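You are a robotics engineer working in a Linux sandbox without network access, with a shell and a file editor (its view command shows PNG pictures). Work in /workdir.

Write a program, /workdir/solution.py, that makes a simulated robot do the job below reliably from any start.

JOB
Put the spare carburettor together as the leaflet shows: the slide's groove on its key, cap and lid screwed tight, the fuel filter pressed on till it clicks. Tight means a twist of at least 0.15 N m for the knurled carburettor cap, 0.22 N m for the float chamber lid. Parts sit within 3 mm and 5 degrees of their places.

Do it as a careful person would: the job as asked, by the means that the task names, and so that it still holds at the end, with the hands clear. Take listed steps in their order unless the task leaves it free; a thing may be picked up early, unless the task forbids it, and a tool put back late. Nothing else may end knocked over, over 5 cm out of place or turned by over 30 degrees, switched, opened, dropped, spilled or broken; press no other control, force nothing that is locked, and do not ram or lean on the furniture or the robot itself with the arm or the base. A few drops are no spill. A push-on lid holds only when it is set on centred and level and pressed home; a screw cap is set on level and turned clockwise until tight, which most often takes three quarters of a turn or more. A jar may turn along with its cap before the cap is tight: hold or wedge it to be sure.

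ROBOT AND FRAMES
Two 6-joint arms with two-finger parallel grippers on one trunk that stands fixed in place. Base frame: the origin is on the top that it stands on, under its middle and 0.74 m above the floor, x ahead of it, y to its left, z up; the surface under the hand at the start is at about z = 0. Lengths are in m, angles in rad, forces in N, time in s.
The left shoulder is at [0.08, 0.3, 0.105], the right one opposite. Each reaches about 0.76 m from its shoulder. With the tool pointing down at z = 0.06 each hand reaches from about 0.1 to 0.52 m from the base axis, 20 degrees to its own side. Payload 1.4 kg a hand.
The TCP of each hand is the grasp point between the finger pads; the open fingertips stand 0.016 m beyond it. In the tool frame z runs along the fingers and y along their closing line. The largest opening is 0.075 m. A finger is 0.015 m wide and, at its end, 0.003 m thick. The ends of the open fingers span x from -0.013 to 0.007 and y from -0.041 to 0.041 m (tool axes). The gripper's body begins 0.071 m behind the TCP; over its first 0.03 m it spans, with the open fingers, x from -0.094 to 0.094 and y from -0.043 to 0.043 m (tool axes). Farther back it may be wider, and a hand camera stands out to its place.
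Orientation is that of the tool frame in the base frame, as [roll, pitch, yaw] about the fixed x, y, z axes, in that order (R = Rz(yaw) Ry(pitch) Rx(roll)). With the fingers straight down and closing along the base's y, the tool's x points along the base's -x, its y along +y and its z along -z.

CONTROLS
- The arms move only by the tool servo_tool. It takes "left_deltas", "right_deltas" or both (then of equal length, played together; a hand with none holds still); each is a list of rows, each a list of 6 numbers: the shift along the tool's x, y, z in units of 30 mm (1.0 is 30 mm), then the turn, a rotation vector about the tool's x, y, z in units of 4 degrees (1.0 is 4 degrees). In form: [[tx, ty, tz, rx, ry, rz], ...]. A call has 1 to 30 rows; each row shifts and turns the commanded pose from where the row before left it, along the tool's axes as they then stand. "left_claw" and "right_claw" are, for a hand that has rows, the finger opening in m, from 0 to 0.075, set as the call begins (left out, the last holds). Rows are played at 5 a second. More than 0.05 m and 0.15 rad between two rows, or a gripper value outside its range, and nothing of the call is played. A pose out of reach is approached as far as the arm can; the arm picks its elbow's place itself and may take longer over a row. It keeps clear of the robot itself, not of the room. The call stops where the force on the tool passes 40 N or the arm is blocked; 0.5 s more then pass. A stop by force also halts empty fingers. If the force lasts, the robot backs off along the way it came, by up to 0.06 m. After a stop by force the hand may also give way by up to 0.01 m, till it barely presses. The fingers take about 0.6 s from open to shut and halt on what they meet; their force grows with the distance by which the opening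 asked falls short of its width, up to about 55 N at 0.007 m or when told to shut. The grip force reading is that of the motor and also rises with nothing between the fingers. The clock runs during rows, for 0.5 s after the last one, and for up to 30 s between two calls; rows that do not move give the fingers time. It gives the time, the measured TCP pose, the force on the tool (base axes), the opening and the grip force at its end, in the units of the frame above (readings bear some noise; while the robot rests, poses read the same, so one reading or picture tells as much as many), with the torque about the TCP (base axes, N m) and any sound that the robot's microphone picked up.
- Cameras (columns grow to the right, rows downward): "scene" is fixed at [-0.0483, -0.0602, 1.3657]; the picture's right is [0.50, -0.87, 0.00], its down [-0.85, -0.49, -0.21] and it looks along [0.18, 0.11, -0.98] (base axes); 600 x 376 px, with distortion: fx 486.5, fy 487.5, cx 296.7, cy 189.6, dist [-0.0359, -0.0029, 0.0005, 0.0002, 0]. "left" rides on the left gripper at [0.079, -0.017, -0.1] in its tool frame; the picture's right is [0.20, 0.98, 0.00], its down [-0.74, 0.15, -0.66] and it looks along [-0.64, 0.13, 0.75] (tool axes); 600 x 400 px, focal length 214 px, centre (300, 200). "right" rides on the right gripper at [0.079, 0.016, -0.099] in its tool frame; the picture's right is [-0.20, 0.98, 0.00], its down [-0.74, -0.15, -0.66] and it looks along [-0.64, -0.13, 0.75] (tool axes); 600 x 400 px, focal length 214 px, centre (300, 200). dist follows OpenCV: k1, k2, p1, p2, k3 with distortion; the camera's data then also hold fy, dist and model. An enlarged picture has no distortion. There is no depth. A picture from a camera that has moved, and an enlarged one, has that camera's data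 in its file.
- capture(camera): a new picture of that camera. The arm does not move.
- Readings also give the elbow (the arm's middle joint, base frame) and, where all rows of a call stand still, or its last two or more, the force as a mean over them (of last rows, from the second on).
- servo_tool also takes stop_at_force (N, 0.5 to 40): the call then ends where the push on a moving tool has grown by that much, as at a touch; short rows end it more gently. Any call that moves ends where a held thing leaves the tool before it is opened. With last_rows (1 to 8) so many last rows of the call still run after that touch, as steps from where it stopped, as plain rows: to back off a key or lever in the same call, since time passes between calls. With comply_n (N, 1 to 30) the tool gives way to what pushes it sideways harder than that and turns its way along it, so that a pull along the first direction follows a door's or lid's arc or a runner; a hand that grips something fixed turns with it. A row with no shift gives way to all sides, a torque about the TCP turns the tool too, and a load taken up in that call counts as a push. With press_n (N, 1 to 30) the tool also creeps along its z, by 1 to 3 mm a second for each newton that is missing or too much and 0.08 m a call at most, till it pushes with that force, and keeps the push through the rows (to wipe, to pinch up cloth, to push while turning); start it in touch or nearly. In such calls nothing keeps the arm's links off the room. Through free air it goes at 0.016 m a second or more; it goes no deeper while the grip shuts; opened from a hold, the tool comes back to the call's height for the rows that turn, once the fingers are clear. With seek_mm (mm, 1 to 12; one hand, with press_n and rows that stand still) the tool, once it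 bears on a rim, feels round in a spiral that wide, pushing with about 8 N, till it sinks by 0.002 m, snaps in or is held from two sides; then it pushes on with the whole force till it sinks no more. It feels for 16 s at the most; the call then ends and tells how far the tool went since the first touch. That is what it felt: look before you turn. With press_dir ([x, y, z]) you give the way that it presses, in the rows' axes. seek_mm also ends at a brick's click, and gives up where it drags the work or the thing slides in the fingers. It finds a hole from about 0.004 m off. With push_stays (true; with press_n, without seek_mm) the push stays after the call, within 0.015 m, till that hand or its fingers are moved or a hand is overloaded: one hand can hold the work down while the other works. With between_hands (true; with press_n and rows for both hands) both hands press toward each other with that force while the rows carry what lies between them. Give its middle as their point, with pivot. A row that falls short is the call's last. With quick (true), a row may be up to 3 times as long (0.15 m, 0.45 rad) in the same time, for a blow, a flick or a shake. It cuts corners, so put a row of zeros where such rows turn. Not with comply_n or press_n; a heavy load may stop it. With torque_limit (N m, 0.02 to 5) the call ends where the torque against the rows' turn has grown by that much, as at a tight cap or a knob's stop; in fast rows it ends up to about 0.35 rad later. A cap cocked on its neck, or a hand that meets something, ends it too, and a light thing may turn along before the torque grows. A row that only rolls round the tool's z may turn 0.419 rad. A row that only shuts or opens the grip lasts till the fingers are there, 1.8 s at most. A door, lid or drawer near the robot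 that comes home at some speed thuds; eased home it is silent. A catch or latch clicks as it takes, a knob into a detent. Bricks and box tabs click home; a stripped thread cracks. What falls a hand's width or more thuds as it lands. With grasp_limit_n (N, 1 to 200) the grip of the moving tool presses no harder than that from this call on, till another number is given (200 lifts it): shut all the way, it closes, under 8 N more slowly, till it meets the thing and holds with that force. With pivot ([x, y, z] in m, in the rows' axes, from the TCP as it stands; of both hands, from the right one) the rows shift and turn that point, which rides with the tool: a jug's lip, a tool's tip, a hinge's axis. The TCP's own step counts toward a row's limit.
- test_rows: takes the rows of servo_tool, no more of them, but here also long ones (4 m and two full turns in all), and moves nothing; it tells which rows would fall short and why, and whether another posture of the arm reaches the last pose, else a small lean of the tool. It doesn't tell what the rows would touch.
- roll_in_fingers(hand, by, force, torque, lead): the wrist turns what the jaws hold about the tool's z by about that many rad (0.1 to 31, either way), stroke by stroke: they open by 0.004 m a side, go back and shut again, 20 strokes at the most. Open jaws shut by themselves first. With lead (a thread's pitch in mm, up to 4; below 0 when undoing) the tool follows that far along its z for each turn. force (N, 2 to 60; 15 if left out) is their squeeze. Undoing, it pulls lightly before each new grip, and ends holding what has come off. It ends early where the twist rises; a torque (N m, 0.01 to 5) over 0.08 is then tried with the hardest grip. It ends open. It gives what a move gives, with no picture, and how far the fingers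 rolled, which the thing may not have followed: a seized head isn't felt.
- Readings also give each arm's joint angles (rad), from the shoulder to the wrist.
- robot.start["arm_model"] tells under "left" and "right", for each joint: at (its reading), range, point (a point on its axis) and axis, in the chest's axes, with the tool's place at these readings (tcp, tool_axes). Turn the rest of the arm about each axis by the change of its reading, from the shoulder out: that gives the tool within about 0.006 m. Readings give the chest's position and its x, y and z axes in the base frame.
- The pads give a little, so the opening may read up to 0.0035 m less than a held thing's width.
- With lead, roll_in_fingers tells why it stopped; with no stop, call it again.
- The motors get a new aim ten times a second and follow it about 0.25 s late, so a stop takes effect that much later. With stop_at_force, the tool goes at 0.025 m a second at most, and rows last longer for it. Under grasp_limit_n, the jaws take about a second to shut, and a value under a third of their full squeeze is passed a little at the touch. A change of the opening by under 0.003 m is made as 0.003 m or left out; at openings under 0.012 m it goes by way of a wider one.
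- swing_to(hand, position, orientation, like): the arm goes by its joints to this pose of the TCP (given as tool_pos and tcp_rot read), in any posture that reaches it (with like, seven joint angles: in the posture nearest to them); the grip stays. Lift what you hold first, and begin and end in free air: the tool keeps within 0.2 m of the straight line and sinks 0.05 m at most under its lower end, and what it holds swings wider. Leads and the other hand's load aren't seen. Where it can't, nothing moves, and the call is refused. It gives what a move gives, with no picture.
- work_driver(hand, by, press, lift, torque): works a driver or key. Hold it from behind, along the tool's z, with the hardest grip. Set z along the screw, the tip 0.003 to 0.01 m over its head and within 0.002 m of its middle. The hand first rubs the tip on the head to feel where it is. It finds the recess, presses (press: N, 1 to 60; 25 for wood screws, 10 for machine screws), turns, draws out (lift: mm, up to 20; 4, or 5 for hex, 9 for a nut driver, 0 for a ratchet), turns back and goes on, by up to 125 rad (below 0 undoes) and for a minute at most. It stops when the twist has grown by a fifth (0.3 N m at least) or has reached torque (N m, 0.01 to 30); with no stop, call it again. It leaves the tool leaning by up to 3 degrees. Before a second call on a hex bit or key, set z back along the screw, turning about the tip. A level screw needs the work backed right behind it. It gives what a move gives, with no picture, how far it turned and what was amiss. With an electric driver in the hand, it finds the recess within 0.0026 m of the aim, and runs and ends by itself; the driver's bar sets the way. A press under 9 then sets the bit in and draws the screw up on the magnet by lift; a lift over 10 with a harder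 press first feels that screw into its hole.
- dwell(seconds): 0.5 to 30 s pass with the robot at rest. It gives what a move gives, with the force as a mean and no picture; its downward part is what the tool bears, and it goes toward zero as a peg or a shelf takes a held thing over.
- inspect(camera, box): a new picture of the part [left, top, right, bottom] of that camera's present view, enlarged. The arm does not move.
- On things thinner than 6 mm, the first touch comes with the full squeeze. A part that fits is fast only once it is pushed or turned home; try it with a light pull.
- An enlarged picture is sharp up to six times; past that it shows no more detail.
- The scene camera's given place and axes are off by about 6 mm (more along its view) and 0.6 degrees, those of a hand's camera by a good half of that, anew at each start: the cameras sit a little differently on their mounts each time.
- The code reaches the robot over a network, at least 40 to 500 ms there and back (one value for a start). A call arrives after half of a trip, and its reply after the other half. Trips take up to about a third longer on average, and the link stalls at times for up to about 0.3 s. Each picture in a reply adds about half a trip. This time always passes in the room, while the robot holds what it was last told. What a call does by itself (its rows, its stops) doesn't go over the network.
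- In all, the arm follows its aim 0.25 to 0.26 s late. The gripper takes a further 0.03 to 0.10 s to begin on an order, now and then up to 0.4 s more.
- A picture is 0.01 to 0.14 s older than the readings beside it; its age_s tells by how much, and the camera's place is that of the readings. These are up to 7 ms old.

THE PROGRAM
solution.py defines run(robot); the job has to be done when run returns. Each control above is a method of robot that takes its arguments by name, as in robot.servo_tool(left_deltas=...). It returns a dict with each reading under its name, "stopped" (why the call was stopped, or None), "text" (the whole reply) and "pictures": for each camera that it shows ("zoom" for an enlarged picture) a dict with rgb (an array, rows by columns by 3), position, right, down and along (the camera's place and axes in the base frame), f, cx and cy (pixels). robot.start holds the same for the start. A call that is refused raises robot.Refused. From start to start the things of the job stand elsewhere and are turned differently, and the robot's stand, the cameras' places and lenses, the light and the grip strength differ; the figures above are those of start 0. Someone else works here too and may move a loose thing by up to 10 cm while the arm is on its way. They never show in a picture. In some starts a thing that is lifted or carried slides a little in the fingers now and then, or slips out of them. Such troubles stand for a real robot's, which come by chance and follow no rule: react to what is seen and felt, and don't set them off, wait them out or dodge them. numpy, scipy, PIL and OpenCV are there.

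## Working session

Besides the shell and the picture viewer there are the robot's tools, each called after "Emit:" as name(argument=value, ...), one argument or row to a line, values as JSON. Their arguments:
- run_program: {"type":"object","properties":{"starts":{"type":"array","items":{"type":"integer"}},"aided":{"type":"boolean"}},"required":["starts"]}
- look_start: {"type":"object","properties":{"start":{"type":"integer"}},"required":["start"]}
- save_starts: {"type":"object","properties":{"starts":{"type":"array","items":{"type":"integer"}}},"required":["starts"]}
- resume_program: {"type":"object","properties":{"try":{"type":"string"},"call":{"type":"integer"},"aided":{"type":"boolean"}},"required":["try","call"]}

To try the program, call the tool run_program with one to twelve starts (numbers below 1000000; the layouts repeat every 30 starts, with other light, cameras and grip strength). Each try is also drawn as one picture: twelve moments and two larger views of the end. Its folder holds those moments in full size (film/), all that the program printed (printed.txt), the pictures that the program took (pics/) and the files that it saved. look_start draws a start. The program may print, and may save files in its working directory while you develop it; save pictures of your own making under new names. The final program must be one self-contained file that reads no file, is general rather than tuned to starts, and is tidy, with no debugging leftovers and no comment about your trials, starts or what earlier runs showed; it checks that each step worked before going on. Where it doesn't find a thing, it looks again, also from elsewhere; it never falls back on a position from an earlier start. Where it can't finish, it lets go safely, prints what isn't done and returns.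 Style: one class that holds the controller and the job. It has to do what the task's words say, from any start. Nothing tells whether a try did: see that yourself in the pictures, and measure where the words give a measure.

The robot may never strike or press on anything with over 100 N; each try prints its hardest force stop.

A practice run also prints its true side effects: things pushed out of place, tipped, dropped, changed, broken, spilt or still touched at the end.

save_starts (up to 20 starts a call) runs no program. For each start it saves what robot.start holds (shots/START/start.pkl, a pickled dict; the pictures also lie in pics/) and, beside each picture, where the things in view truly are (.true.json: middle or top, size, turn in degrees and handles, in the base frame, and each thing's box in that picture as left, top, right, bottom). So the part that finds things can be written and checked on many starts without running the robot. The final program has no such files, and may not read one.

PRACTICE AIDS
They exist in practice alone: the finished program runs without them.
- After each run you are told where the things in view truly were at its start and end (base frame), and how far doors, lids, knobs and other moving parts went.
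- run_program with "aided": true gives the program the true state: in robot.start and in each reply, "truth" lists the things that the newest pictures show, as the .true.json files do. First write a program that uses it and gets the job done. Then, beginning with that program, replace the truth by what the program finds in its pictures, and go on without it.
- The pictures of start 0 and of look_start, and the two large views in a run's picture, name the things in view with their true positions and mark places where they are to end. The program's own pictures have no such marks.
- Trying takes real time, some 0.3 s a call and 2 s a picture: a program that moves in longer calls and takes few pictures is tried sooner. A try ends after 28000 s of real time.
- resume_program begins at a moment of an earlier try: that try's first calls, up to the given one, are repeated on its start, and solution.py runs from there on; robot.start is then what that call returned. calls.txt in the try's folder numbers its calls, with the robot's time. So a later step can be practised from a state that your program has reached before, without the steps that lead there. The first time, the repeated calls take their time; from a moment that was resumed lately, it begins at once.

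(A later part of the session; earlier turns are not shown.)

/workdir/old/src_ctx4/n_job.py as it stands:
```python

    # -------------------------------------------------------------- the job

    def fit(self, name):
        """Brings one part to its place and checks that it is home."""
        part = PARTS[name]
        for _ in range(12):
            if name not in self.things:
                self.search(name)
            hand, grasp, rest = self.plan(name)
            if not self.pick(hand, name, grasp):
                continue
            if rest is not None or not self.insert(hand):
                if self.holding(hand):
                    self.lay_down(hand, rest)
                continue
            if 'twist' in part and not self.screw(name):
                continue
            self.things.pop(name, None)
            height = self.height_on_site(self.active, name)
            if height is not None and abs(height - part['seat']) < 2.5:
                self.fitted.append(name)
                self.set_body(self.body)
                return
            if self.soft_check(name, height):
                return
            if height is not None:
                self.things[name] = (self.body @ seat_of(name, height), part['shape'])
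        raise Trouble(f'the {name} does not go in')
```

```bash
cd /workdir && wc -l src/*.py devtail.py && cat src/k_core.py
```

```text
  191 src/a_geo.py
  219 src/b_vis.py
  119 src/c_shapes.py
  166 src/d_parts.py
  152 src/e_find.py
  297 src/k_core.py
  104 src/l_find.py
  104 src/l_plan.py
  346 src/m_handle.py
   72 src/n_job.py
  119 devtail.py
 1889 total


class Trouble(Exception):
    """Something that keeps the job from going on."""


class Assembler:
    """The controller of both arms, what they know of the table, and the job."""

    HANDS = {'left': 1, 'right': -1}

    def __init__(self, robot):
        self.robot, self.state = robot, robot.start
        self.arms = {}
        for hand in self.HANDS:
            arm = build_arm(robot.start['arm_model'][hand], robot.start['chest position'])
            picture = robot.start['pictures'][hand]
            camera = pose(1000 * np.array(picture['position']),
                          np.array([picture[k] for k in ('right', 'down', 'along')]).T)
            arm.update(mount=from_six(to_six(inv(self.reading(hand)) @ camera)),
                       aim=self.reading(hand), sightings=[], snags=[], load=None)
            self.arms[hand] = arm
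        self.body, self.fitted, self.active, self.last_seen = None, [], None, {}
        self.things = {'leaflet': (shift(385, 40), join((shift(0, -150), LEAFLET), (shift(0, 150), LEAFLET)))}

    # -------------------------------------------------------------- readings

    def reading(self, hand):
        return pose(1000 * np.array(self.state[hand + '_tool_pos']),
                    Rotation.from_euler('xyz', self.state[hand + '_tcp_rot']).as_matrix())

    def angles(self, hand):
        return angles_of(self.arms[hand], self.reading(hand))

    def tool(self, hand):
        """Where the tool truly is, as far as the arm's errors are known."""
        return tool_at(self.arms[hand], self.angles(hand), self.arms[hand]['errors'])

    def gap(self, hand):
        return 1000 * self.state[hand + '_finger_gap']

    def squeeze(self, hand):
        return self.state[hand + '_finger_force']

    # -------------------------------------------------------------- moving

    def play(self, hand, way, wait=1, gap=None, **options):
        """Sends the tool through the poses, given as read; False if it didn't get through."""
        arm = self.arms[hand]
        way = np.concatenate([[arm['aim']], np.reshape(way, (-1, 4, 4))])
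        way = np.concatenate([way[:1]] + [steps(A, B, 45, 0.145) for A, B in chain(way)] + [way[-1:]] * wait)
        rows = (to_six(inv(way[:-1]) @ way[1:]) / np.repeat([30, 4 * DEG], 3)).round(5).tolist()
        if gap is not None:
            options[hand + '_claw'] = float(np.clip(gap, 0, 75)) / 1000
        for first in range(0, len(rows), 30):
            self.state = self.robot.servo_tool(**{hand + '_deltas': rows[first:first + 30]}, **options)
            if self.state['stopped'] or 'out of reach' in self.state['text']:
                arm['aim'] = self.reading(hand)
                return False
        arm['aim'] = way[-1]
        return True

    def follow(self, hand, way, **options):
        """Takes the tool through the true poses."""
        arm = self.arms[hand]
        return self.play(hand, tool_at(arm, solve(arm, way)), **options)

    def line(self, hand, goal, step=15.0, **options):
        """Takes the tool straight to the true pose, by that many mm a row."""
        self.arms[hand]['aim'] = self.reading(hand)
        return self.follow(hand, steps(self.tool(hand), goal, step, step / 200), **options)

    def set_gap(self, hand, gap, **options):
        self.play(hand, [], wait=4, gap=gap, **options)

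    def obstacles(self, hand, without=()):
        """What this hand has to keep clear of, but the table and its own arm; the other arm is parked."""
        pieces = [item for name, item in self.things.items() if name not in without]
        pieces.append((shift(*np.mean([base_of(arm)[:2, 3] for arm in self.arms.values()], 0)), POLE))
        for other, arm in self.arms.items():
            pieces.append((shift(*base_of(arm)[:2, 3]), ARM_BASE))
            if other != hand:
                q = self.parked(other)
                P = np.vstack([place(tool_at(arm, q, arm['errors']), gripper_points(75)), *upper_arm(arm, q)])
                ways = unit(corners((-1, 0, 1), (-1, 0, 1), (-1, 0, 1)))
                pieces.append((shift(), shape(hulls=[P[(P @ ways.T).argmax(0)] + 25 * ways])))
        return join(*pieces)

    def room(self, hand, q, points, solid, floor=0.0):
        """Clearance of the arm and of these points of the tool at each set of joint angles."""
        arm = self.arms[hand]
        tool = tool_at(arm, q, arm['errors'])
        P = place(tool, points)
        wrist = place(tool @ inv(arm['tip']) @ turn(X, -q[..., 5]) @ turn(Z, -q[..., 4]), WRIST)
        shoulder, elbow = (joint[..., None, :] for joint in upper_arm(arm, q))
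        along = np.clip(((P - shoulder) * (elbow - shoulder)).sum(-1) / arm['links'][2, 0] ** 2, 0, 1)
        own = norm(P - shoulder - along[..., None] * (elbow - shoulder), axis=-1).min(-1) - 38
        return np.min([own, P[..., 2].min(-1) - floor, clearance(solid, np.concatenate([P, wrist], -2)),
                       clearance(solid, elbow) - 60], 0)

    def carried_points(self, hand):
        points, load = gripper_points(self.gap(hand)), self.arms[hand]['load']
        return points if load is None else np.vstack([points, place(load['grip'], load['points'])])

    def route(self, hand, start, goal):
        """Joint angles, row by row, of a way through free air, high over the table; None if there is none."""
        arm, points, solid = self.arms[hand], self.carried_points(hand), self.obstacles(hand)
        stops = []
        for q in (start, goal):
            stops += [q + (0, *lift, 0, 0) for lift in ((-.15, 0, 0), (-.3, 0, 0), (-.5, .3, .1), (-.7, .3, .2))]
            stops += [solve(arm, move @ tool_at(arm, q, arm['errors'])) for move in shift(z=np.array([25, 60]))]
            stops += [np.r_[q[0], self.parked(hand)[1:5], roll] for roll in (start[5], goal[5])]
        stops = np.vstack([start, goal, np.clip(stops, arm['limits'][:, 0] + 0.03, arm['limits'][:, 1] - 0.03)])
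        least = np.full(len(stops), 3.0)
        least[:2] = np.minimum(3, self.room(hand, stops[:2], points, solid) - 0.5)
        costs = np.floor(norm((stops[:, None] - stops) / (.05, .05, .06, .1, .1, .13), axis=2)) + 1
        legs = {}
        while True:
            total, onward = dijkstra(costs.T, indices=1, return_predecessors=True)
            if total[0] == np.inf:
                return None
            path = [0]
            while path[-1] != 1:
                path.append(onward[path[-1]])
            fresh = [leg for leg in chain(path) if leg not in legs]
            if not fresh:
                return np.vstack([legs[leg] for leg in chain(path)])
            for i, j in fresh:
                way = legs[i, j] = np.linspace(stops[i], stops[j], int(costs[i, j]) + 1)[1:]
                room = self.room(hand, way, points, solid)
                height = place(tool_at(arm, way, arm['errors']), points)[..., 2].min(-1)
                costs[i, j] += (np.maximum(25 - room, 0) ** 2).sum() / 20 + np.maximum(65 - height, 0).sum() / 4
                if room.min() < min(least[i], least[j]):
                    costs[i, j] = np.inf

    def travel(self, hand, goal):
        """Goes to the joint angles through free air; False if the arm doesn't get there."""
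        arm = self.arms[hand]
        way = self.route(hand, self.angles(hand), goal)
        if way is None:
            self.debug('NO ROUTE')
        arm['aim'] = self.reading(hand)
        there = way is not None and self.play(hand, tool_at(arm, way), wait=2)
        if not there:
            arm['snags'].append(goal)
        return there

    def parked(self, hand):
        arm = self.arms[hand]
        return solve(arm, shift(*base_of(arm)[:2, 3]) @ turn(Z, 0.3 * self.HANDS[hand])
                     @ shift(250, 0, 200) @ turn(Y, -0.3) @ DOWN)

    def park(self, hand):
        for _ in range(3):
            if np.abs(self.angles(hand) - self.parked(hand)).max() < 0.1 or self.travel(hand, self.parked(hand)):
                return
            self.line(hand, shift(z=20) @ self.tool(hand), 5)
        raise Trouble(f'the {hand} arm finds no way back')

    def make_way(self, hand):
        """Parks the other arm."""
        self.active = hand
        self.park('right' if hand == 'left' else 'left')

    def feasible(self, hand, goals, gap, least, floor=0.0, without=(), slack=0.04):
        """Joint angles for the tool poses, and which of them can be taken with that clearance."""
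        q = solve(self.arms[hand], goals)
        good = joint_room(self.arms[hand], q) > slack
        good[good] = self.room(hand, q[good], gripper_points(gap), self.obstacles(hand, without), floor) > least
        return q, good

    # -------------------------------------------------------------- seeing

    def view(self, hand, points=None, margin=0.0, box=None):
        """A picture of the hand's camera, enlarged to the points if any are given."""
        arm = self.arms[hand]
        camera = self.tool(hand) @ arm['mount']
        if points is not None:
            whole = self.robot.start['pictures'][hand]
            uv = project(dict(camera=camera, f=whole['f'], centre=np.array([300, 200])), points)
            margin *= whole['f'] / norm(points.mean(0) - camera[:3, 3])
            half = np.clip(((np.ptp(uv, axis=0) / 2 + margin) / (3, 2)).max(), 17, 100)
            half = round(half) * np.array([3, 2])
            middle = np.clip(((uv.min(0) + uv.max(0)) / 2).round(), half, (600, 400) - half)
            box = np.r_[middle - half, middle + half]
        if box is None:
            picture = self.robot.capture(camera=hand)['pictures'][hand]
        else:
            picture = self.robot.inspect(camera=hand, box=[int(b) for b in box])['pictures']['zoom']
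        return make_view(picture, camera, join((self.tool(hand), gripper_cover(self.gap(hand)))))

    def find_mount(self, hand):
        """Corrects the camera's place on the hand by the fingers' outlines at three openings."""
        arm = self.arms[hand]
        views, edges = [], []
        for gap, box in ((74, (195, 135, 405, 275)), (35, (237, 140, 363, 224)), (6, (246, 140, 354, 212))):
            self.set_gap(hand, gap)
            views.append(dict(self.view(hand, box=box), camera=arm['mount'], cover=shape()))
            edges.append(finger_edges(self.gap(hand)))
        guesses = [shift(x * 0.75, y, x * 0.65) for x, y in zip(*grid((-5, 0, 5), (-4, 0, 4)))]
        fits = [fit_edges(views, edges, T, (2, 1.5, 1, .6, .4, .3), (4, 4, 4, .004, .004, .004)) for T in guesses]
        T, score = max(fits, key=lambda fit: fit[1])
        arm['mount'] = inv(T) @ arm['mount']
        return score

    def note_sighting(self, hand, seen, known):
        """Adds a sighting of a thing whose pose is known, and fits the arm's errors anew."""
        arm = self.arms[hand]
        seen = inv(self.tool(hand)) @ seen
        spread = np.repeat([0.3, 0.0014], 3) * max(1, norm(seen[:3, 3] - arm['mount'][:3, 3]) / 180) ** 2
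        arm['sightings'].append((self.angles(hand), seen, known, spread))
        arm['errors'] = fit_errors(arm, arm['sightings'])

    def framed(self, hand, tools, points, border):
        """From which of the tool poses the camera has all the points in its picture."""
        Q = place(inv(tools @ self.arms[hand]['mount']), points)
        uv = Q[..., :2] / np.maximum(Q[..., 2:], 1) * self.robot.start['pictures'][hand]['f']
        behind_fingers = uv[..., 1] > np.abs(uv[..., 0]) - 20 - border
        return ((np.abs(uv) < np.array([300, 200]) - border).all(-1) & ~behind_fingers).all(-1)

    def set_body(self, T):
        """Takes note of where the body stands, with the parts that are in it so far."""
        self.body = shift(*T[:2, 3]) @ turn(Z, np.arctan2(T[1, 0], T[0, 0]))
        self.things['body'] = (self.body, join((shift(), BODY), *((seat_of(n), PARTS[n]['shape']) for n in self.fitted)))

    def sight_body(self, hand, guess):
        """Finds the body by its colours, then by its edges; gives the best guess of its pose."""
        sightings = len(self.arms[hand]['sightings'])
        view = self.view(hand, place(guess, np.vstack([PLATE, (0, 30, 94)])), 10 if sightings > 2 else 40)
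        starts, pixels = [guess] if sightings else [], plate_pixels(view, guess[:3, 3])
        if pixels is not None:
            rough = [guess]
            if self.body is None:
                middle, size, angle = cv2.minAreaRect(np.float32(ground(view, pixels, 9)[:, :2]))
                yaw = angle * DEG + PI / 2 * (size[0] > size[1])
                rough = [shift(*middle) @ turn(Z, yaw + half) for half in (0, PI)]
                guess = shift(*middle)
            starts += [fit_edges([mask_view(view, pixels)], PLATE_RIM, T, (30, 20, 12, 8, 5, 3, 2),
                                 (10, 10, 10, .02, .02, .1), 4)[0] for T in rough]
        fits = [fit_edges([view], BODY, start, (3, 2.5, 2, 1.5, 1, 1, .6, .5, .4)) for start in starts]
        T, score = max(fits, key=lambda fit: fit[1], default=(guess, 0.0))
        self.debug('body', view, BODY, T, score, to_six(inv(guess) @ T) * [1, 1, 1, 57, 57, 57], np.array([f[1] for f in fits]))
        if score < 0.48:
            return guess
        if self.body is None:
            self.set_body(T)
            self.things['walls'] = (self.body, WALLS)
        self.note_sighting(hand, T @ shift(z=60), self.body @ shift(z=60))
        return self.body

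    def calibrate(self, hand):
        """Learns the arm's errors by looking at the carburettor body from many postures."""
        arm = self.arms[hand]
        guess = shift(215, 25) if self.body is None else self.body
        yaw, lean, side, back, height = grid(np.arange(-180, 180, 15) * DEG, np.arange(-20, 31, 10) * DEG,
                                             np.array([-20, 0, 20]) * DEG, (0, 30, 60), (90, 130, 170))
        tried = np.zeros((0, 6))
        while len(arm['sightings']) < 9 and len(tried) < 18:
            bearing = np.arctan2(*(guess[:3, 3] - arm['links'][0])[1::-1])
            goals = (shift(*guess[:2, 3], 40) @ turn(Z, bearing + yaw) @ turn(Y, -lean) @ turn(X, side)
                     @ shift(-back, 0, height) @ DOWN)
            fresh = len(arm['sightings']) < 3
            keep = self.framed(hand, goals, place(guess, np.vstack([PLATE, (0, 30, 75)])), 18 if fresh else 4)
            q, good = self.feasible(hand, goals[keep], 0, 25, 90 if self.body is not None else 125, slack=0.06)
            novelty = norm((q[:, None] - tried) * (1, 2, 2, 2, 1.5, 0.7), axis=2).min(1, initial=9)
            if not arm['sightings']:
                novelty = np.minimum(novelty, 0.5) + (height / 300 - np.abs(side) - 0.3 * np.abs(yaw))[keep]
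            if not good.any():
                break
            tried = np.vstack([tried, q[np.where(good, novelty, -np.inf).argmax()]])
            if self.travel(hand, tried[-1]):
                guess = self.sight_body(hand, guess)
        if len(arm['sightings']) < 4:
            raise Trouble(f'the {hand} camera does not find the carburettor body')

    def look_at(self, hand, point, reach, floor, way=0.0):
        """Takes the camera to where it has the point before the fingers, about reach mm off.

        way: how far the view should come from the side rather than from the arm's base.
        """
        yaw, lean, far = grid(np.arange(-180, 180, 15) * DEG, np.arange(-10, 46, 5) * DEG, (0.8, 1, 1.2))
        bearing = np.arctan2(*(point - self.arms[hand]['links'][0])[1::-1])
        goals = pose(point) @ turn(Z, bearing + yaw) @ turn(Y, -lean) @ shift(-5, 0, reach * far) @ DOWN
        q, good = self.feasible(hand, goals, self.gap(hand), 15, floor)
        cost = 0.3 * np.abs(wrap(yaw - way)) + np.abs(lean) + np.abs(far - 1)
        return any(self.travel(hand, q[k]) for k in np.flatnonzero(good)[np.argsort(cost[good])][:3])

    def look_down(self, hand, point, sides=Z[None], elsewhere=False):
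        """Takes the camera close over the point, as nearly in one of these directions from it as it can."""
        yaw, lean, back, height = grid(YAWS[::2], np.arange(-20, 21, 10) * DEG, (0, 20, 40, 60), (30, 50))
        goals = pose(point) @ turn(Z, yaw) @ turn(Y, lean) @ shift(back, 0, height) @ DOWN
        q, good = self.feasible(hand, goals, self.gap(hand), 8)
        good &= self.framed(hand, goals, point + corners((-20, 20), (-20, 20), (0,)), 5)
        eye = unit((goals @ self.arms[hand]['mount'])[:, :3, 3] - point)
        far = norm(q - self.angles(hand), axis=1)
        cost = np.maximum(np.arccos((eye @ sides.T).max(1)), 17 * DEG) + (np.abs(far - 1.2) / 4 if elsewhere else far / 20)
        return any(self.travel(hand, q[k]) for k in np.flatnonzero(good)[np.argsort(cost[good])][:3])
```

```bash
cd /workdir && cat src/m_handle.py
```

```text
    # -------------------------------------------------------------- measuring

    def part_view(self, hand, name, T, margin):
        """An enlarged picture of the part, made ready for fitting its edges."""
        points = place(T, hull_points(PARTS[name]['shape']))
        view = self.view(hand, points, margin)
        return spring_view(view, points.mean(0)) if name == 'spring' else view

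    def measure_lying(self, hand, name):
        """Measures from close by where the part rests; if it isn't there, it is forgotten."""
        T, thing = self.things.pop(name)
        self.last_seen[name] = T[:3, 3]
        view = self.part_view(hand, name, T, 14)
        view = behind(view, *(item for key, item in self.things.items() if key == 'body' or 'stands' in key))
        loose = 0.02 if tilt_of(T) < 0.05 else 0.08
        leeway = (4, 4, 1, loose, loose, .3)
        if name == 'spring' and T[2, 3] < 45:
            T, leeway = bedded(name, T, view['camera'][:3, 3], self.flats()), (4, 4, .02, loose, loose, .3)
        fits = [fit_edges([view], thing, start, (1.2, 1, .7, .5, .4, .3), leeway, 0.6)
                for start in [T] + slide_about(view, thing, T[None], 10)]
        T0 = T
        T, score = max(fits, key=lambda fit: fit[1])
        if name == 'slide' and score > 0.4:
            T = oriented(view, T)
            if tilt_of(T) < 0.7:
                T, score = fit_edges([view], KEYED_SLIDE, T, (.4, .3, .25), leeway, 0.6)
        self.debug('lying ' + name, view, thing, T, score, to_six(inv(T0) @ T) * [1, 1, 1, 57, 57, 57])
        if score > 0.4:
            self.things[name] = (T, thing)
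        return name in self.things

    def holding(self, hand):
        """Whether the fingers still have their load; if not, it is forgotten."""
        load = self.arms[hand]['load']
        if load is None:
            return False
        if self.gap(hand) > PARTS[load['name']]['width'] - 4.5 and self.squeeze(hand) > 1:
            self.last_seen[load['name']] = self.tool(hand)[:3, 3]
            return True
        self.debug('LOST', None, None, None, load['name'], self.gap(hand), self.squeeze(hand))
        self.arms[hand]['load'] = None
        return False

    def measure_held(self, hand):
        """Measures how the part sits in the fingers; False if it is no longer there."""
        if not self.holding(hand):
            return False
        load, tool = self.arms[hand]['load'], self.tool(hand)
        name, grip = load['name'], load['grip']
        view = behind(self.part_view(hand, name, tool @ grip, 9), self.things['body'])
        thing = KEYED_SLIDE if name == 'slide' and load['keyed'] else PARTS[name]['shape']
        T, score = fit_held(view, thing, tool, grip, 0.02 if name == 'spring' else 0.7)
        self.debug('held ' + name, view, thing, tool @ T, score, to_six(T @ inv(grip))[3:] * 57, (T - grip)[:3, 3], self.gap(hand), self.squeeze(hand))
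        if score > 0.35:
            load['grip'] = T
        return True

    def measure_body(self, hand):
        """The body's pose as this hand sees it from where it is."""
        load, thing = self.arms[hand]['load'], self.things['body'][1]
        view = self.view(hand, place(self.body, LANDMARKS), 5)
        if load is not None:
            view = behind(view, (self.tool(hand) @ load['grip'], PARTS[load['name']]['shape']))
        middle = shift(z=75)
        thing = join((inv(middle), thing))
        T, score = fit_edges([view], thing, self.body @ middle, (2, 1.5, 1, 1, .6, .5, .4), (2, 2, 1, .001, .001, .01))
        self.debug('body', view, thing, T, score, to_six(inv(self.body @ middle) @ T) * [1, 1, 1, 57, 57, 57])
        T = T @ inv(middle)
        if score < 0.42:
            return self.body
        moved = to_six(inv(self.body) @ T)
        if norm(moved[:2]) > 2.5 or abs(moved[5]) > 2 * DEG:
            self.set_body(T)
        return T

    def pose_on_site(self, hand, name):
        """Looks at the part's place on the body; gives the pose in which it sits there, or None."""
        part = PARTS[name]
        top = place(self.body @ seat_of(name), [part['length'] * Z])[0]
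        for look in range(3):
            if not self.look_down(hand, top, elsewhere=look > 0):
                continue
            body = self.measure_body(hand)
            view = self.part_view(hand, name, body @ seat_of(name, part['seat'] + 5), 10)
            view = behind(view, (body, self.things['body'][1]))
            T, score = fit_on_site(view, name, body)
            self.debug('site ' + name, view, part['shape'], T, score, to_six(inv(body @ seat_of(name)) @ T) * [1, 1, 1, 57, 57, 57])
            if score > 0.4:
                return self.body @ inv(body) @ T
        return None

    # -------------------------------------------------------------- handling

    def settle(self, hand, goal, **options):
        """Goes straight to the true pose and makes up for what the soft joints leave over."""
        arm = self.arms[hand]
        if not self.line(hand, goal, wait=2, **options):
            return False
        want = arm['aim']
        for _ in range(2):
            miss = to_six(inv(self.reading(hand)) @ want)
            if not 0.4 < norm(miss[:3]) < 4:
                break
            self.play(hand, arm['aim'] @ from_six(miss), wait=2)
        self.debug('settle', None, None, None, to_six(inv(self.reading(hand)) @ want) * [1, 1, 1, 57, 57, 57])
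        arm['aim'] = want
        return norm((self.reading(hand) - want)[:3, 3]) < 4

    def rise(self, hand, by):
        return self.line(hand, shift(z=by) @ self.tool(hand), 6, wait=2)

    def grip(self, hand, name):
        """Shuts the fingers on the part; False if they don't meet it. The brittle washer is met bit by bit."""
        part = PARTS[name]
        if name != 'washer':
            self.play(hand, [], wait=8, gap=0, grasp_limit_n=part.get('squeeze', 200))
            return abs(self.gap(hand) - part['width'] + 1) < 3
        for gap in part['width'] + np.arange(1.2, -3, -0.6):
            self.set_gap(hand, gap + 4)
            self.set_gap(hand, gap)
            if self.squeeze(hand) > 3:
                return True
        return False

    def let_go(self, hand):
        load, self.arms[hand]['load'] = self.arms[hand]['load'], None
        part = PARTS[load['name']]
        self.things[load['name']] = (self.tool(hand) @ load['grip'], part['shape'])
        self.set_gap(hand, part['width'] + 8)

    def pick(self, hand, name, grasp):
        """Takes the part with that grasp and lifts it; False if it has to be found or planned anew."""
        arm, part, planned = self.arms[hand], PARTS[name], self.things[name][0]
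        roomy = self.pick_ease(hand, name, (planned @ grasp)[None], 16, 2)[0] > -np.inf
        gap = part['width'] + (16 if roomy else 8)
        self.make_way(hand)
        self.set_gap(hand, gap, grasp_limit_n=200)
        if not self.travel(hand, solve(arm, planned @ grasp @ shift(z=-BACK))):
            return False
        for back in (14, 0):
            ready = self.measure_lying(hand, name)
            if ready:
                T = self.things[name][0]
                moved = to_six(inv(planned) @ T)
                ready = (norm(moved[:3]) < 12 and norm(moved[3:]) < 12 * DEG
                         and self.pick_ease(hand, name, (T @ grasp)[None], least=0)[0] > -np.inf
                         and self.settle(hand, T @ grasp @ shift(z=-back), step=8))
            if not ready:
                self.line(hand, planned @ grasp @ shift(z=-BACK))
                return False
        taken = self.tool(hand)
        gripped = self.grip(hand, name)
        self.debug('grip', None, None, None, self.gap(hand), self.squeeze(hand))
        if not gripped:
            self.set_gap(hand, gap)
            self.line(hand, taken @ shift(z=-BACK))
            return False
        grip = inv(taken) @ self.things.pop(name)[0]
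        grip[1, 3] -= place(grip, place(inv(grip), [PADS]) * Z)[0, 1]
        arm['load'] = dict(name=name, grip=grip, points=hull_points(part['shape']), taken=taken, keyed=tilt_of(T) < 0.7)
        self.rise(hand, LIFT)
        return self.measure_held(hand)

    def lay_down(self, hand, rest=None):
        """Lays the held part down at that pose, or else where it was taken."""
        arm = self.arms[hand]
        load = arm['load']
        name, tool = load['name'], shift(z=1) @ load['taken']
        if rest is not None:
            goals = rest @ turn(Z, YAWS[:1 if name == 'slide' and load['keyed'] else None])
            merit = self.pick_ease(hand, name, goals @ inv(load['grip']), least=0)
            rest = goals[merit.argmax()] if merit.max() > -np.inf else None
            tool = tool if rest is None else rest @ inv(load['grip'])
        self.travel(hand, solve(arm, shift(z=LIFT) @ tool))
        if not self.measure_held(hand):
            return
        tool = tool if rest is None else rest @ inv(load['grip'])
        self.settle(hand, shift(z=6) @ tool, step=8)
        self.line(hand, shift(z=-0.7) @ tool, 2, wait=2)
        self.let_go(hand)
        self.line(hand, tool @ shift(z=-BACK), 8, wait=2)
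        self.measure_lying(hand, name)

    def sink(self, hand, start, goal):
        """Lowers the tool in short steps; False as soon as something holds it back."""
        lags = [(self.tool(hand) - start)[2, 3]]
        for T in steps(start, goal, 1.6, 0.1):
            self.follow(hand, T)
            lags.append((self.tool(hand) - T)[2, 3])
            if self.state['stopped'] or lags[-1] > np.median(lags) + 2.2:
                self.debug('blocked', None, None, None, (T - goal)[2, 3], np.array(lags))
                return False
        self.debug('sunk', None, None, None, np.array(lags))
        return True

    def press(self, hand, tool_at_height):
        """Presses the held part straight down, harder and harder, then eases off; True if it clicked.

        Each soft joint is sent past its place by as much as its share of the push bends it.
        """
        arm = self.arms[hand]
        grip = arm['load']['grip']

        def pushing(force):
            off = inv(tool_at_height(0) @ grip) @ self.tool(hand) @ grip
            q = solve(arm, tool_at_height(off[2, 3]))
            heights = [(tool_at(arm, q + step * np.eye(6), arm['errors']) @ grip)[:, 2, 3] for step in (0, 0.001)]
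            return tool_at(arm, q - np.multiply.outer(force, np.subtract(*heights) / -STIFFNESS)), off

        for force in np.arange(2, 36, 2.0):
            steady = self.play(hand, pushing(force)[0], wait=3)
            clicked, off = 'snap' in self.state['text'], pushing(force)[1]
            self.press_line(hand, force, off)
            if clicked or not steady or norm(off[:2, 3]) > 9 or tilt_of(off) > 12 * DEG:
                break
        self.play(hand, pushing(np.linspace(force * steady, 0, 8))[0], wait=3)
        return clicked or 'snap' in self.state['text']

    def insert(self, hand):
        """Sets the held part into or onto its place, and lets go of it if it goes in."""
        arm = self.arms[hand]
        load = arm['load']
        name, part = load['name'], PARTS[load['name']]
        spins = turn(Z, YAWS[:1 if name == 'slide' else None])
        merit, drops = self.seat_ease(hand, name, spins @ inv(load['grip']), least=0)
        spin, drop = spins[merit.argmax()], drops[merit.argmax()]
        self.debug('seat ease', None, None, None, merit.max(), drop)
        if merit.max() == -np.inf or not self.travel(
                hand, solve(arm, self.body @ seat_of(name, part['mouth'] + 10) @ spin @ inv(load['grip']))):
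            self.debug('NO WAY')
            return
        for ahead, aside in NUDGES[:None if name in ('needle', 'spring') else 5]:
            ways = unit(self.tool(hand)[:3, 1] * (1, 1, 0))
            nudge = pose((aside * ways + ahead * np.cross(ways, Z)) * part.get('nudge', 0.8))
            if name == 'slide':
                spin = turn(Z, 4 * DEG * (ahead + 2 * aside))

            def tool_at_height(z):
                return nudge @ body @ seat_of(name, z) @ spin @ inv(load['grip'])

            for over in (4, 2.5):
                body = self.measure_body(hand)
                if not self.measure_held(hand):
                    return
                self.settle(hand, tool_at_height(part['mouth'] + over), step=5)
            sunk = self.sink(hand, tool_at_height(part['mouth'] + over), tool_at_height(drop + 8 * (name == 'filter')))
            clicked = name == 'filter' and self.press(hand, tool_at_height)
            before = load['grip']
            if not self.measure_held(hand):
                return
            T = self.tool(hand) @ load['grip']
            high, caught = (inv(body @ seat_of(name, drop)) @ T)[2, 3], tilt_of(inv(before) @ load['grip']) > 2.5 * DEG
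            self.debug('inserted', None, None, None, high, drop, clicked, caught)
            if caught and name == 'washer':
                self.line(hand, pose(-1.5 * unit(T[:3, 2] * (1, 1, 0))) @ self.tool(hand), 1, wait=2)
            if clicked or name != 'filter' and high < (1.5 if not sunk or caught and 'twist' in part else 3.5):
                self.let_go(hand)
                self.rise(hand, 22)
                return
            self.rise(hand, part['mouth'] + 6 - drop - high)

    # -------------------------------------------------------------- screwing

    def screw_tool(self, axis, z, yaw):
        """The tool's pose about a cap whose lower end is at the height z."""
        return axis @ shift(z=z + 7.5) @ turn(Z, yaw) @ DOWN @ shift(0, 0, -12.5)

    def stroke_range(self, hand, name):
        """The longest run of yaws through which the open hand turns freely about the part, clockwise."""
        part, yaws = PARTS[name], np.arange(360, -360, -5) * DEG
        free = np.ones(len(yaws), bool)
        for z, margin, least in ((part['seat'], 0, 1.5), (part['seat'], 15, 2.5), (part['seat'] + 22, 8, 3)):
            tools = self.screw_tool(self.body @ part['site'], z, yaws)
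            free &= self.feasible(hand, tools, part['width'] + margin, least, without=(name,), slack=0.08)[1]
        runs = np.split(np.arange(len(yaws)), np.flatnonzero(np.diff(free)) + 1)
        return max((yaws[run] for run in runs if free[run[0]]), key=len, default=yaws[:0])[:45]

    def twist(self, hand):
        return self.state[hand + '_wrist_torque'][2]

    def turned_from(self, hand, axis, yaw):
        """How far the tool has turned clockwise about the axis from that yaw."""
        return (yaw - np.arctan2(*(inv(axis) @ self.tool(hand) @ DOWN)[1::-1, 0]) + 0.3) % (2 * PI) - 0.3

    def tighten(self, hand, name, tools, idle):
        """Goes through the tool poses while the twist lasts; True once that is well over what the part needs."""
        for step, tool in enumerate(tools):
            self.follow(hand, tool, wait=2)
            self.state_line(hand, 'tighten')
            twist = self.twist(hand) - idle
            if twist > PARTS[name]['twist'] + (0.17 if step < 25 else 0.05):
                return True
            if step > 3 and twist < 0.08:
                break
        return False

    def screw(self, name):
        """Turns the part on its neck down, stroke by stroke, until it is tight.

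        False if it isn't there or sits cocked; one that binds in the first stroke is turned back off.
        """
        part = PARTS[name]
        hand, yaws = max(((hand, self.stroke_range(hand, name)) for hand in self.HANDS), key=lambda item: len(item[1]))
        self.debug('strokes', None, None, None, hand, np.degrees(yaws[[0, -1]]))
        z, gap = part['drops'][0], part['width'] + 9
        self.things[name] = (self.body @ seat_of(name, z), part['shape'])
        self.make_way(hand)
        self.set_gap(hand, gap, grasp_limit_n=200)
        if len(yaws) < 8 or not self.travel(
                hand, solve(self.arms[hand], self.screw_tool(self.body @ part['site'], z + 22, yaws[0]))):
            raise Trouble(f'no hand can turn the {name}')
        way = np.linspace(yaws[0], yaws[-1], int((yaws[0] - yaws[-1]) / 0.135) + 2)
        turned, idle, tight = 0.0, [0.06], False
        for _ in range(int(6 * 2 * PI / np.ptp(way))):
            if self.measure_lying(hand, name) and tilt_of(self.things[name][0]) < 4 * DEG:
                axis = shift(*self.things[name][0][:2, 3]) @ pose(R=self.body[:3, :3])
            elif not turned:
                break
            self.settle(hand, self.screw_tool(axis, z, way[0]), step=6)
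            self.play(hand, [], wait=5, gap=0)
            sunk = np.maximum(z - (way[0] - way) / (2 * PI), part['seat'])
            free = self.follow(hand, self.screw_tool(axis, sunk - 0.4, way)[1:], torque_limit=part['twist'] + 0.1)
            self.state_line(hand, 'stroke')
            stroke = self.turned_from(hand, axis, way[0])
            turned += stroke
            z = max(z - stroke / (2 * PI), part['seat'])
            if free:
                idle.append(self.twist(hand))
            else:
                onward = np.arange(way[0] - stroke - 2 * DEG, way[-1], -2 * DEG)
                tight = self.tighten(hand, name, self.screw_tool(axis, z - 0.4, onward), np.median(idle))
            back = self.screw_tool(axis, z, way[way[0] - way < max(self.turned_from(hand, axis, way[0]), 0.01)][::-1])
            if tight and turned == stroke:
                self.follow(hand, back, wait=2)
                turned, tight = 0.0, False
            self.set_gap(hand, gap)
            self.things[name] = (axis @ shift(z=z), part['shape'])
            self.debug('turned', None, None, None, turned / DEG, z, tight, np.median(idle))
            if tight or not turned:
                break
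            self.follow(hand, back, wait=2)
        self.rise(hand, 22)
        if turned and not tight:
            raise Trouble(f'the {name} turns without getting tight')
        return tight
```

```bash
cd /workdir && cat src/n_job.py
```

```text
    # -------------------------------------------------------------- the job

    def prepare(self):
        """Learns both arms' errors and where everything stands."""
        for hand in self.HANDS:
            self.park(hand)
        for hand in self.HANDS:
            self.make_way(hand)
            self.find_mount(hand)
            self.calibrate(hand)
        self.find_furniture()
        self.things['needle'] = (self.things['left board'][0] @ NEEDLE_STAND, PARTS['needle']['shape'])
        self.things['washer'] = (self.things['right board'][0] @ WASHER_STAND, PARTS['washer']['shape'])
        self.search(list(PARTS)[::-1])

    def bring(self, name):
        """One go at taking the part from where it lies to its place; False if it can't be there yet."""
        if not self.search([name]):
            raise Trouble(f'the {name} is not to be seen')
        if not self.examine(name):
            return False
        hand, grasp, rest = self.plan(name)
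        if not self.pick(hand, name, grasp):
            return False
        if rest is None:
            self.insert(hand)
            if not self.holding(hand):
                return True
        self.lay_down(hand, rest)
        return False

    def is_home(self, name):
        """Checks the part by its twist, its click, or its look; if it isn't home, notes how it sits."""
        part, set_in = PARTS[name], name in self.things
        if set_in and (self.screw(name) if 'twist' in part else name == 'filter'):
            return True
        T = self.pose_on_site(self.active, name)
        if T is None:
            self.things.pop(name, None)
            return set_in and 'leeway' in part and not self.search([name])
        self.things[name] = (T, part['shape'])
        off = inv(self.body @ seat_of(name)) @ T
        return 'leeway' in part and off[2, 3] < part['leeway'] and tilt_of(off) < 8 * DEG

    def fit(self, name):
        if not any(self.bring(name) and self.is_home(name) for _ in range(14)):
            raise Trouble(f'the {name} does not go in')
        self.things.pop(name, None)
        self.fitted.append(name)
        self.set_body(self.body)

    def clear_away(self):
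        """Lays down what is still held and takes both hands out of the way."""
        for hand in sorted(self.HANDS, key=lambda hand: hand != self.active):
            try:
                if self.holding(hand):
                    self.lay_down(hand)
                self.park(hand)
            except (Trouble, self.robot.Refused) as trouble:
                print(f'The {hand} hand stays where it is: {trouble}')

    def do_job(self):
        try:
            self.prepare()
            for name in PARTS:
                self.fit(name)
        except (Trouble, self.robot.Refused) as trouble:
            print(f'Stopped: {trouble}')
        self.clear_away()
        undone = [name for name in PARTS if name not in self.fitted]
        print('Not fitted: ' + ', '.join(undone) if undone else 'The carburettor is put together.')
```

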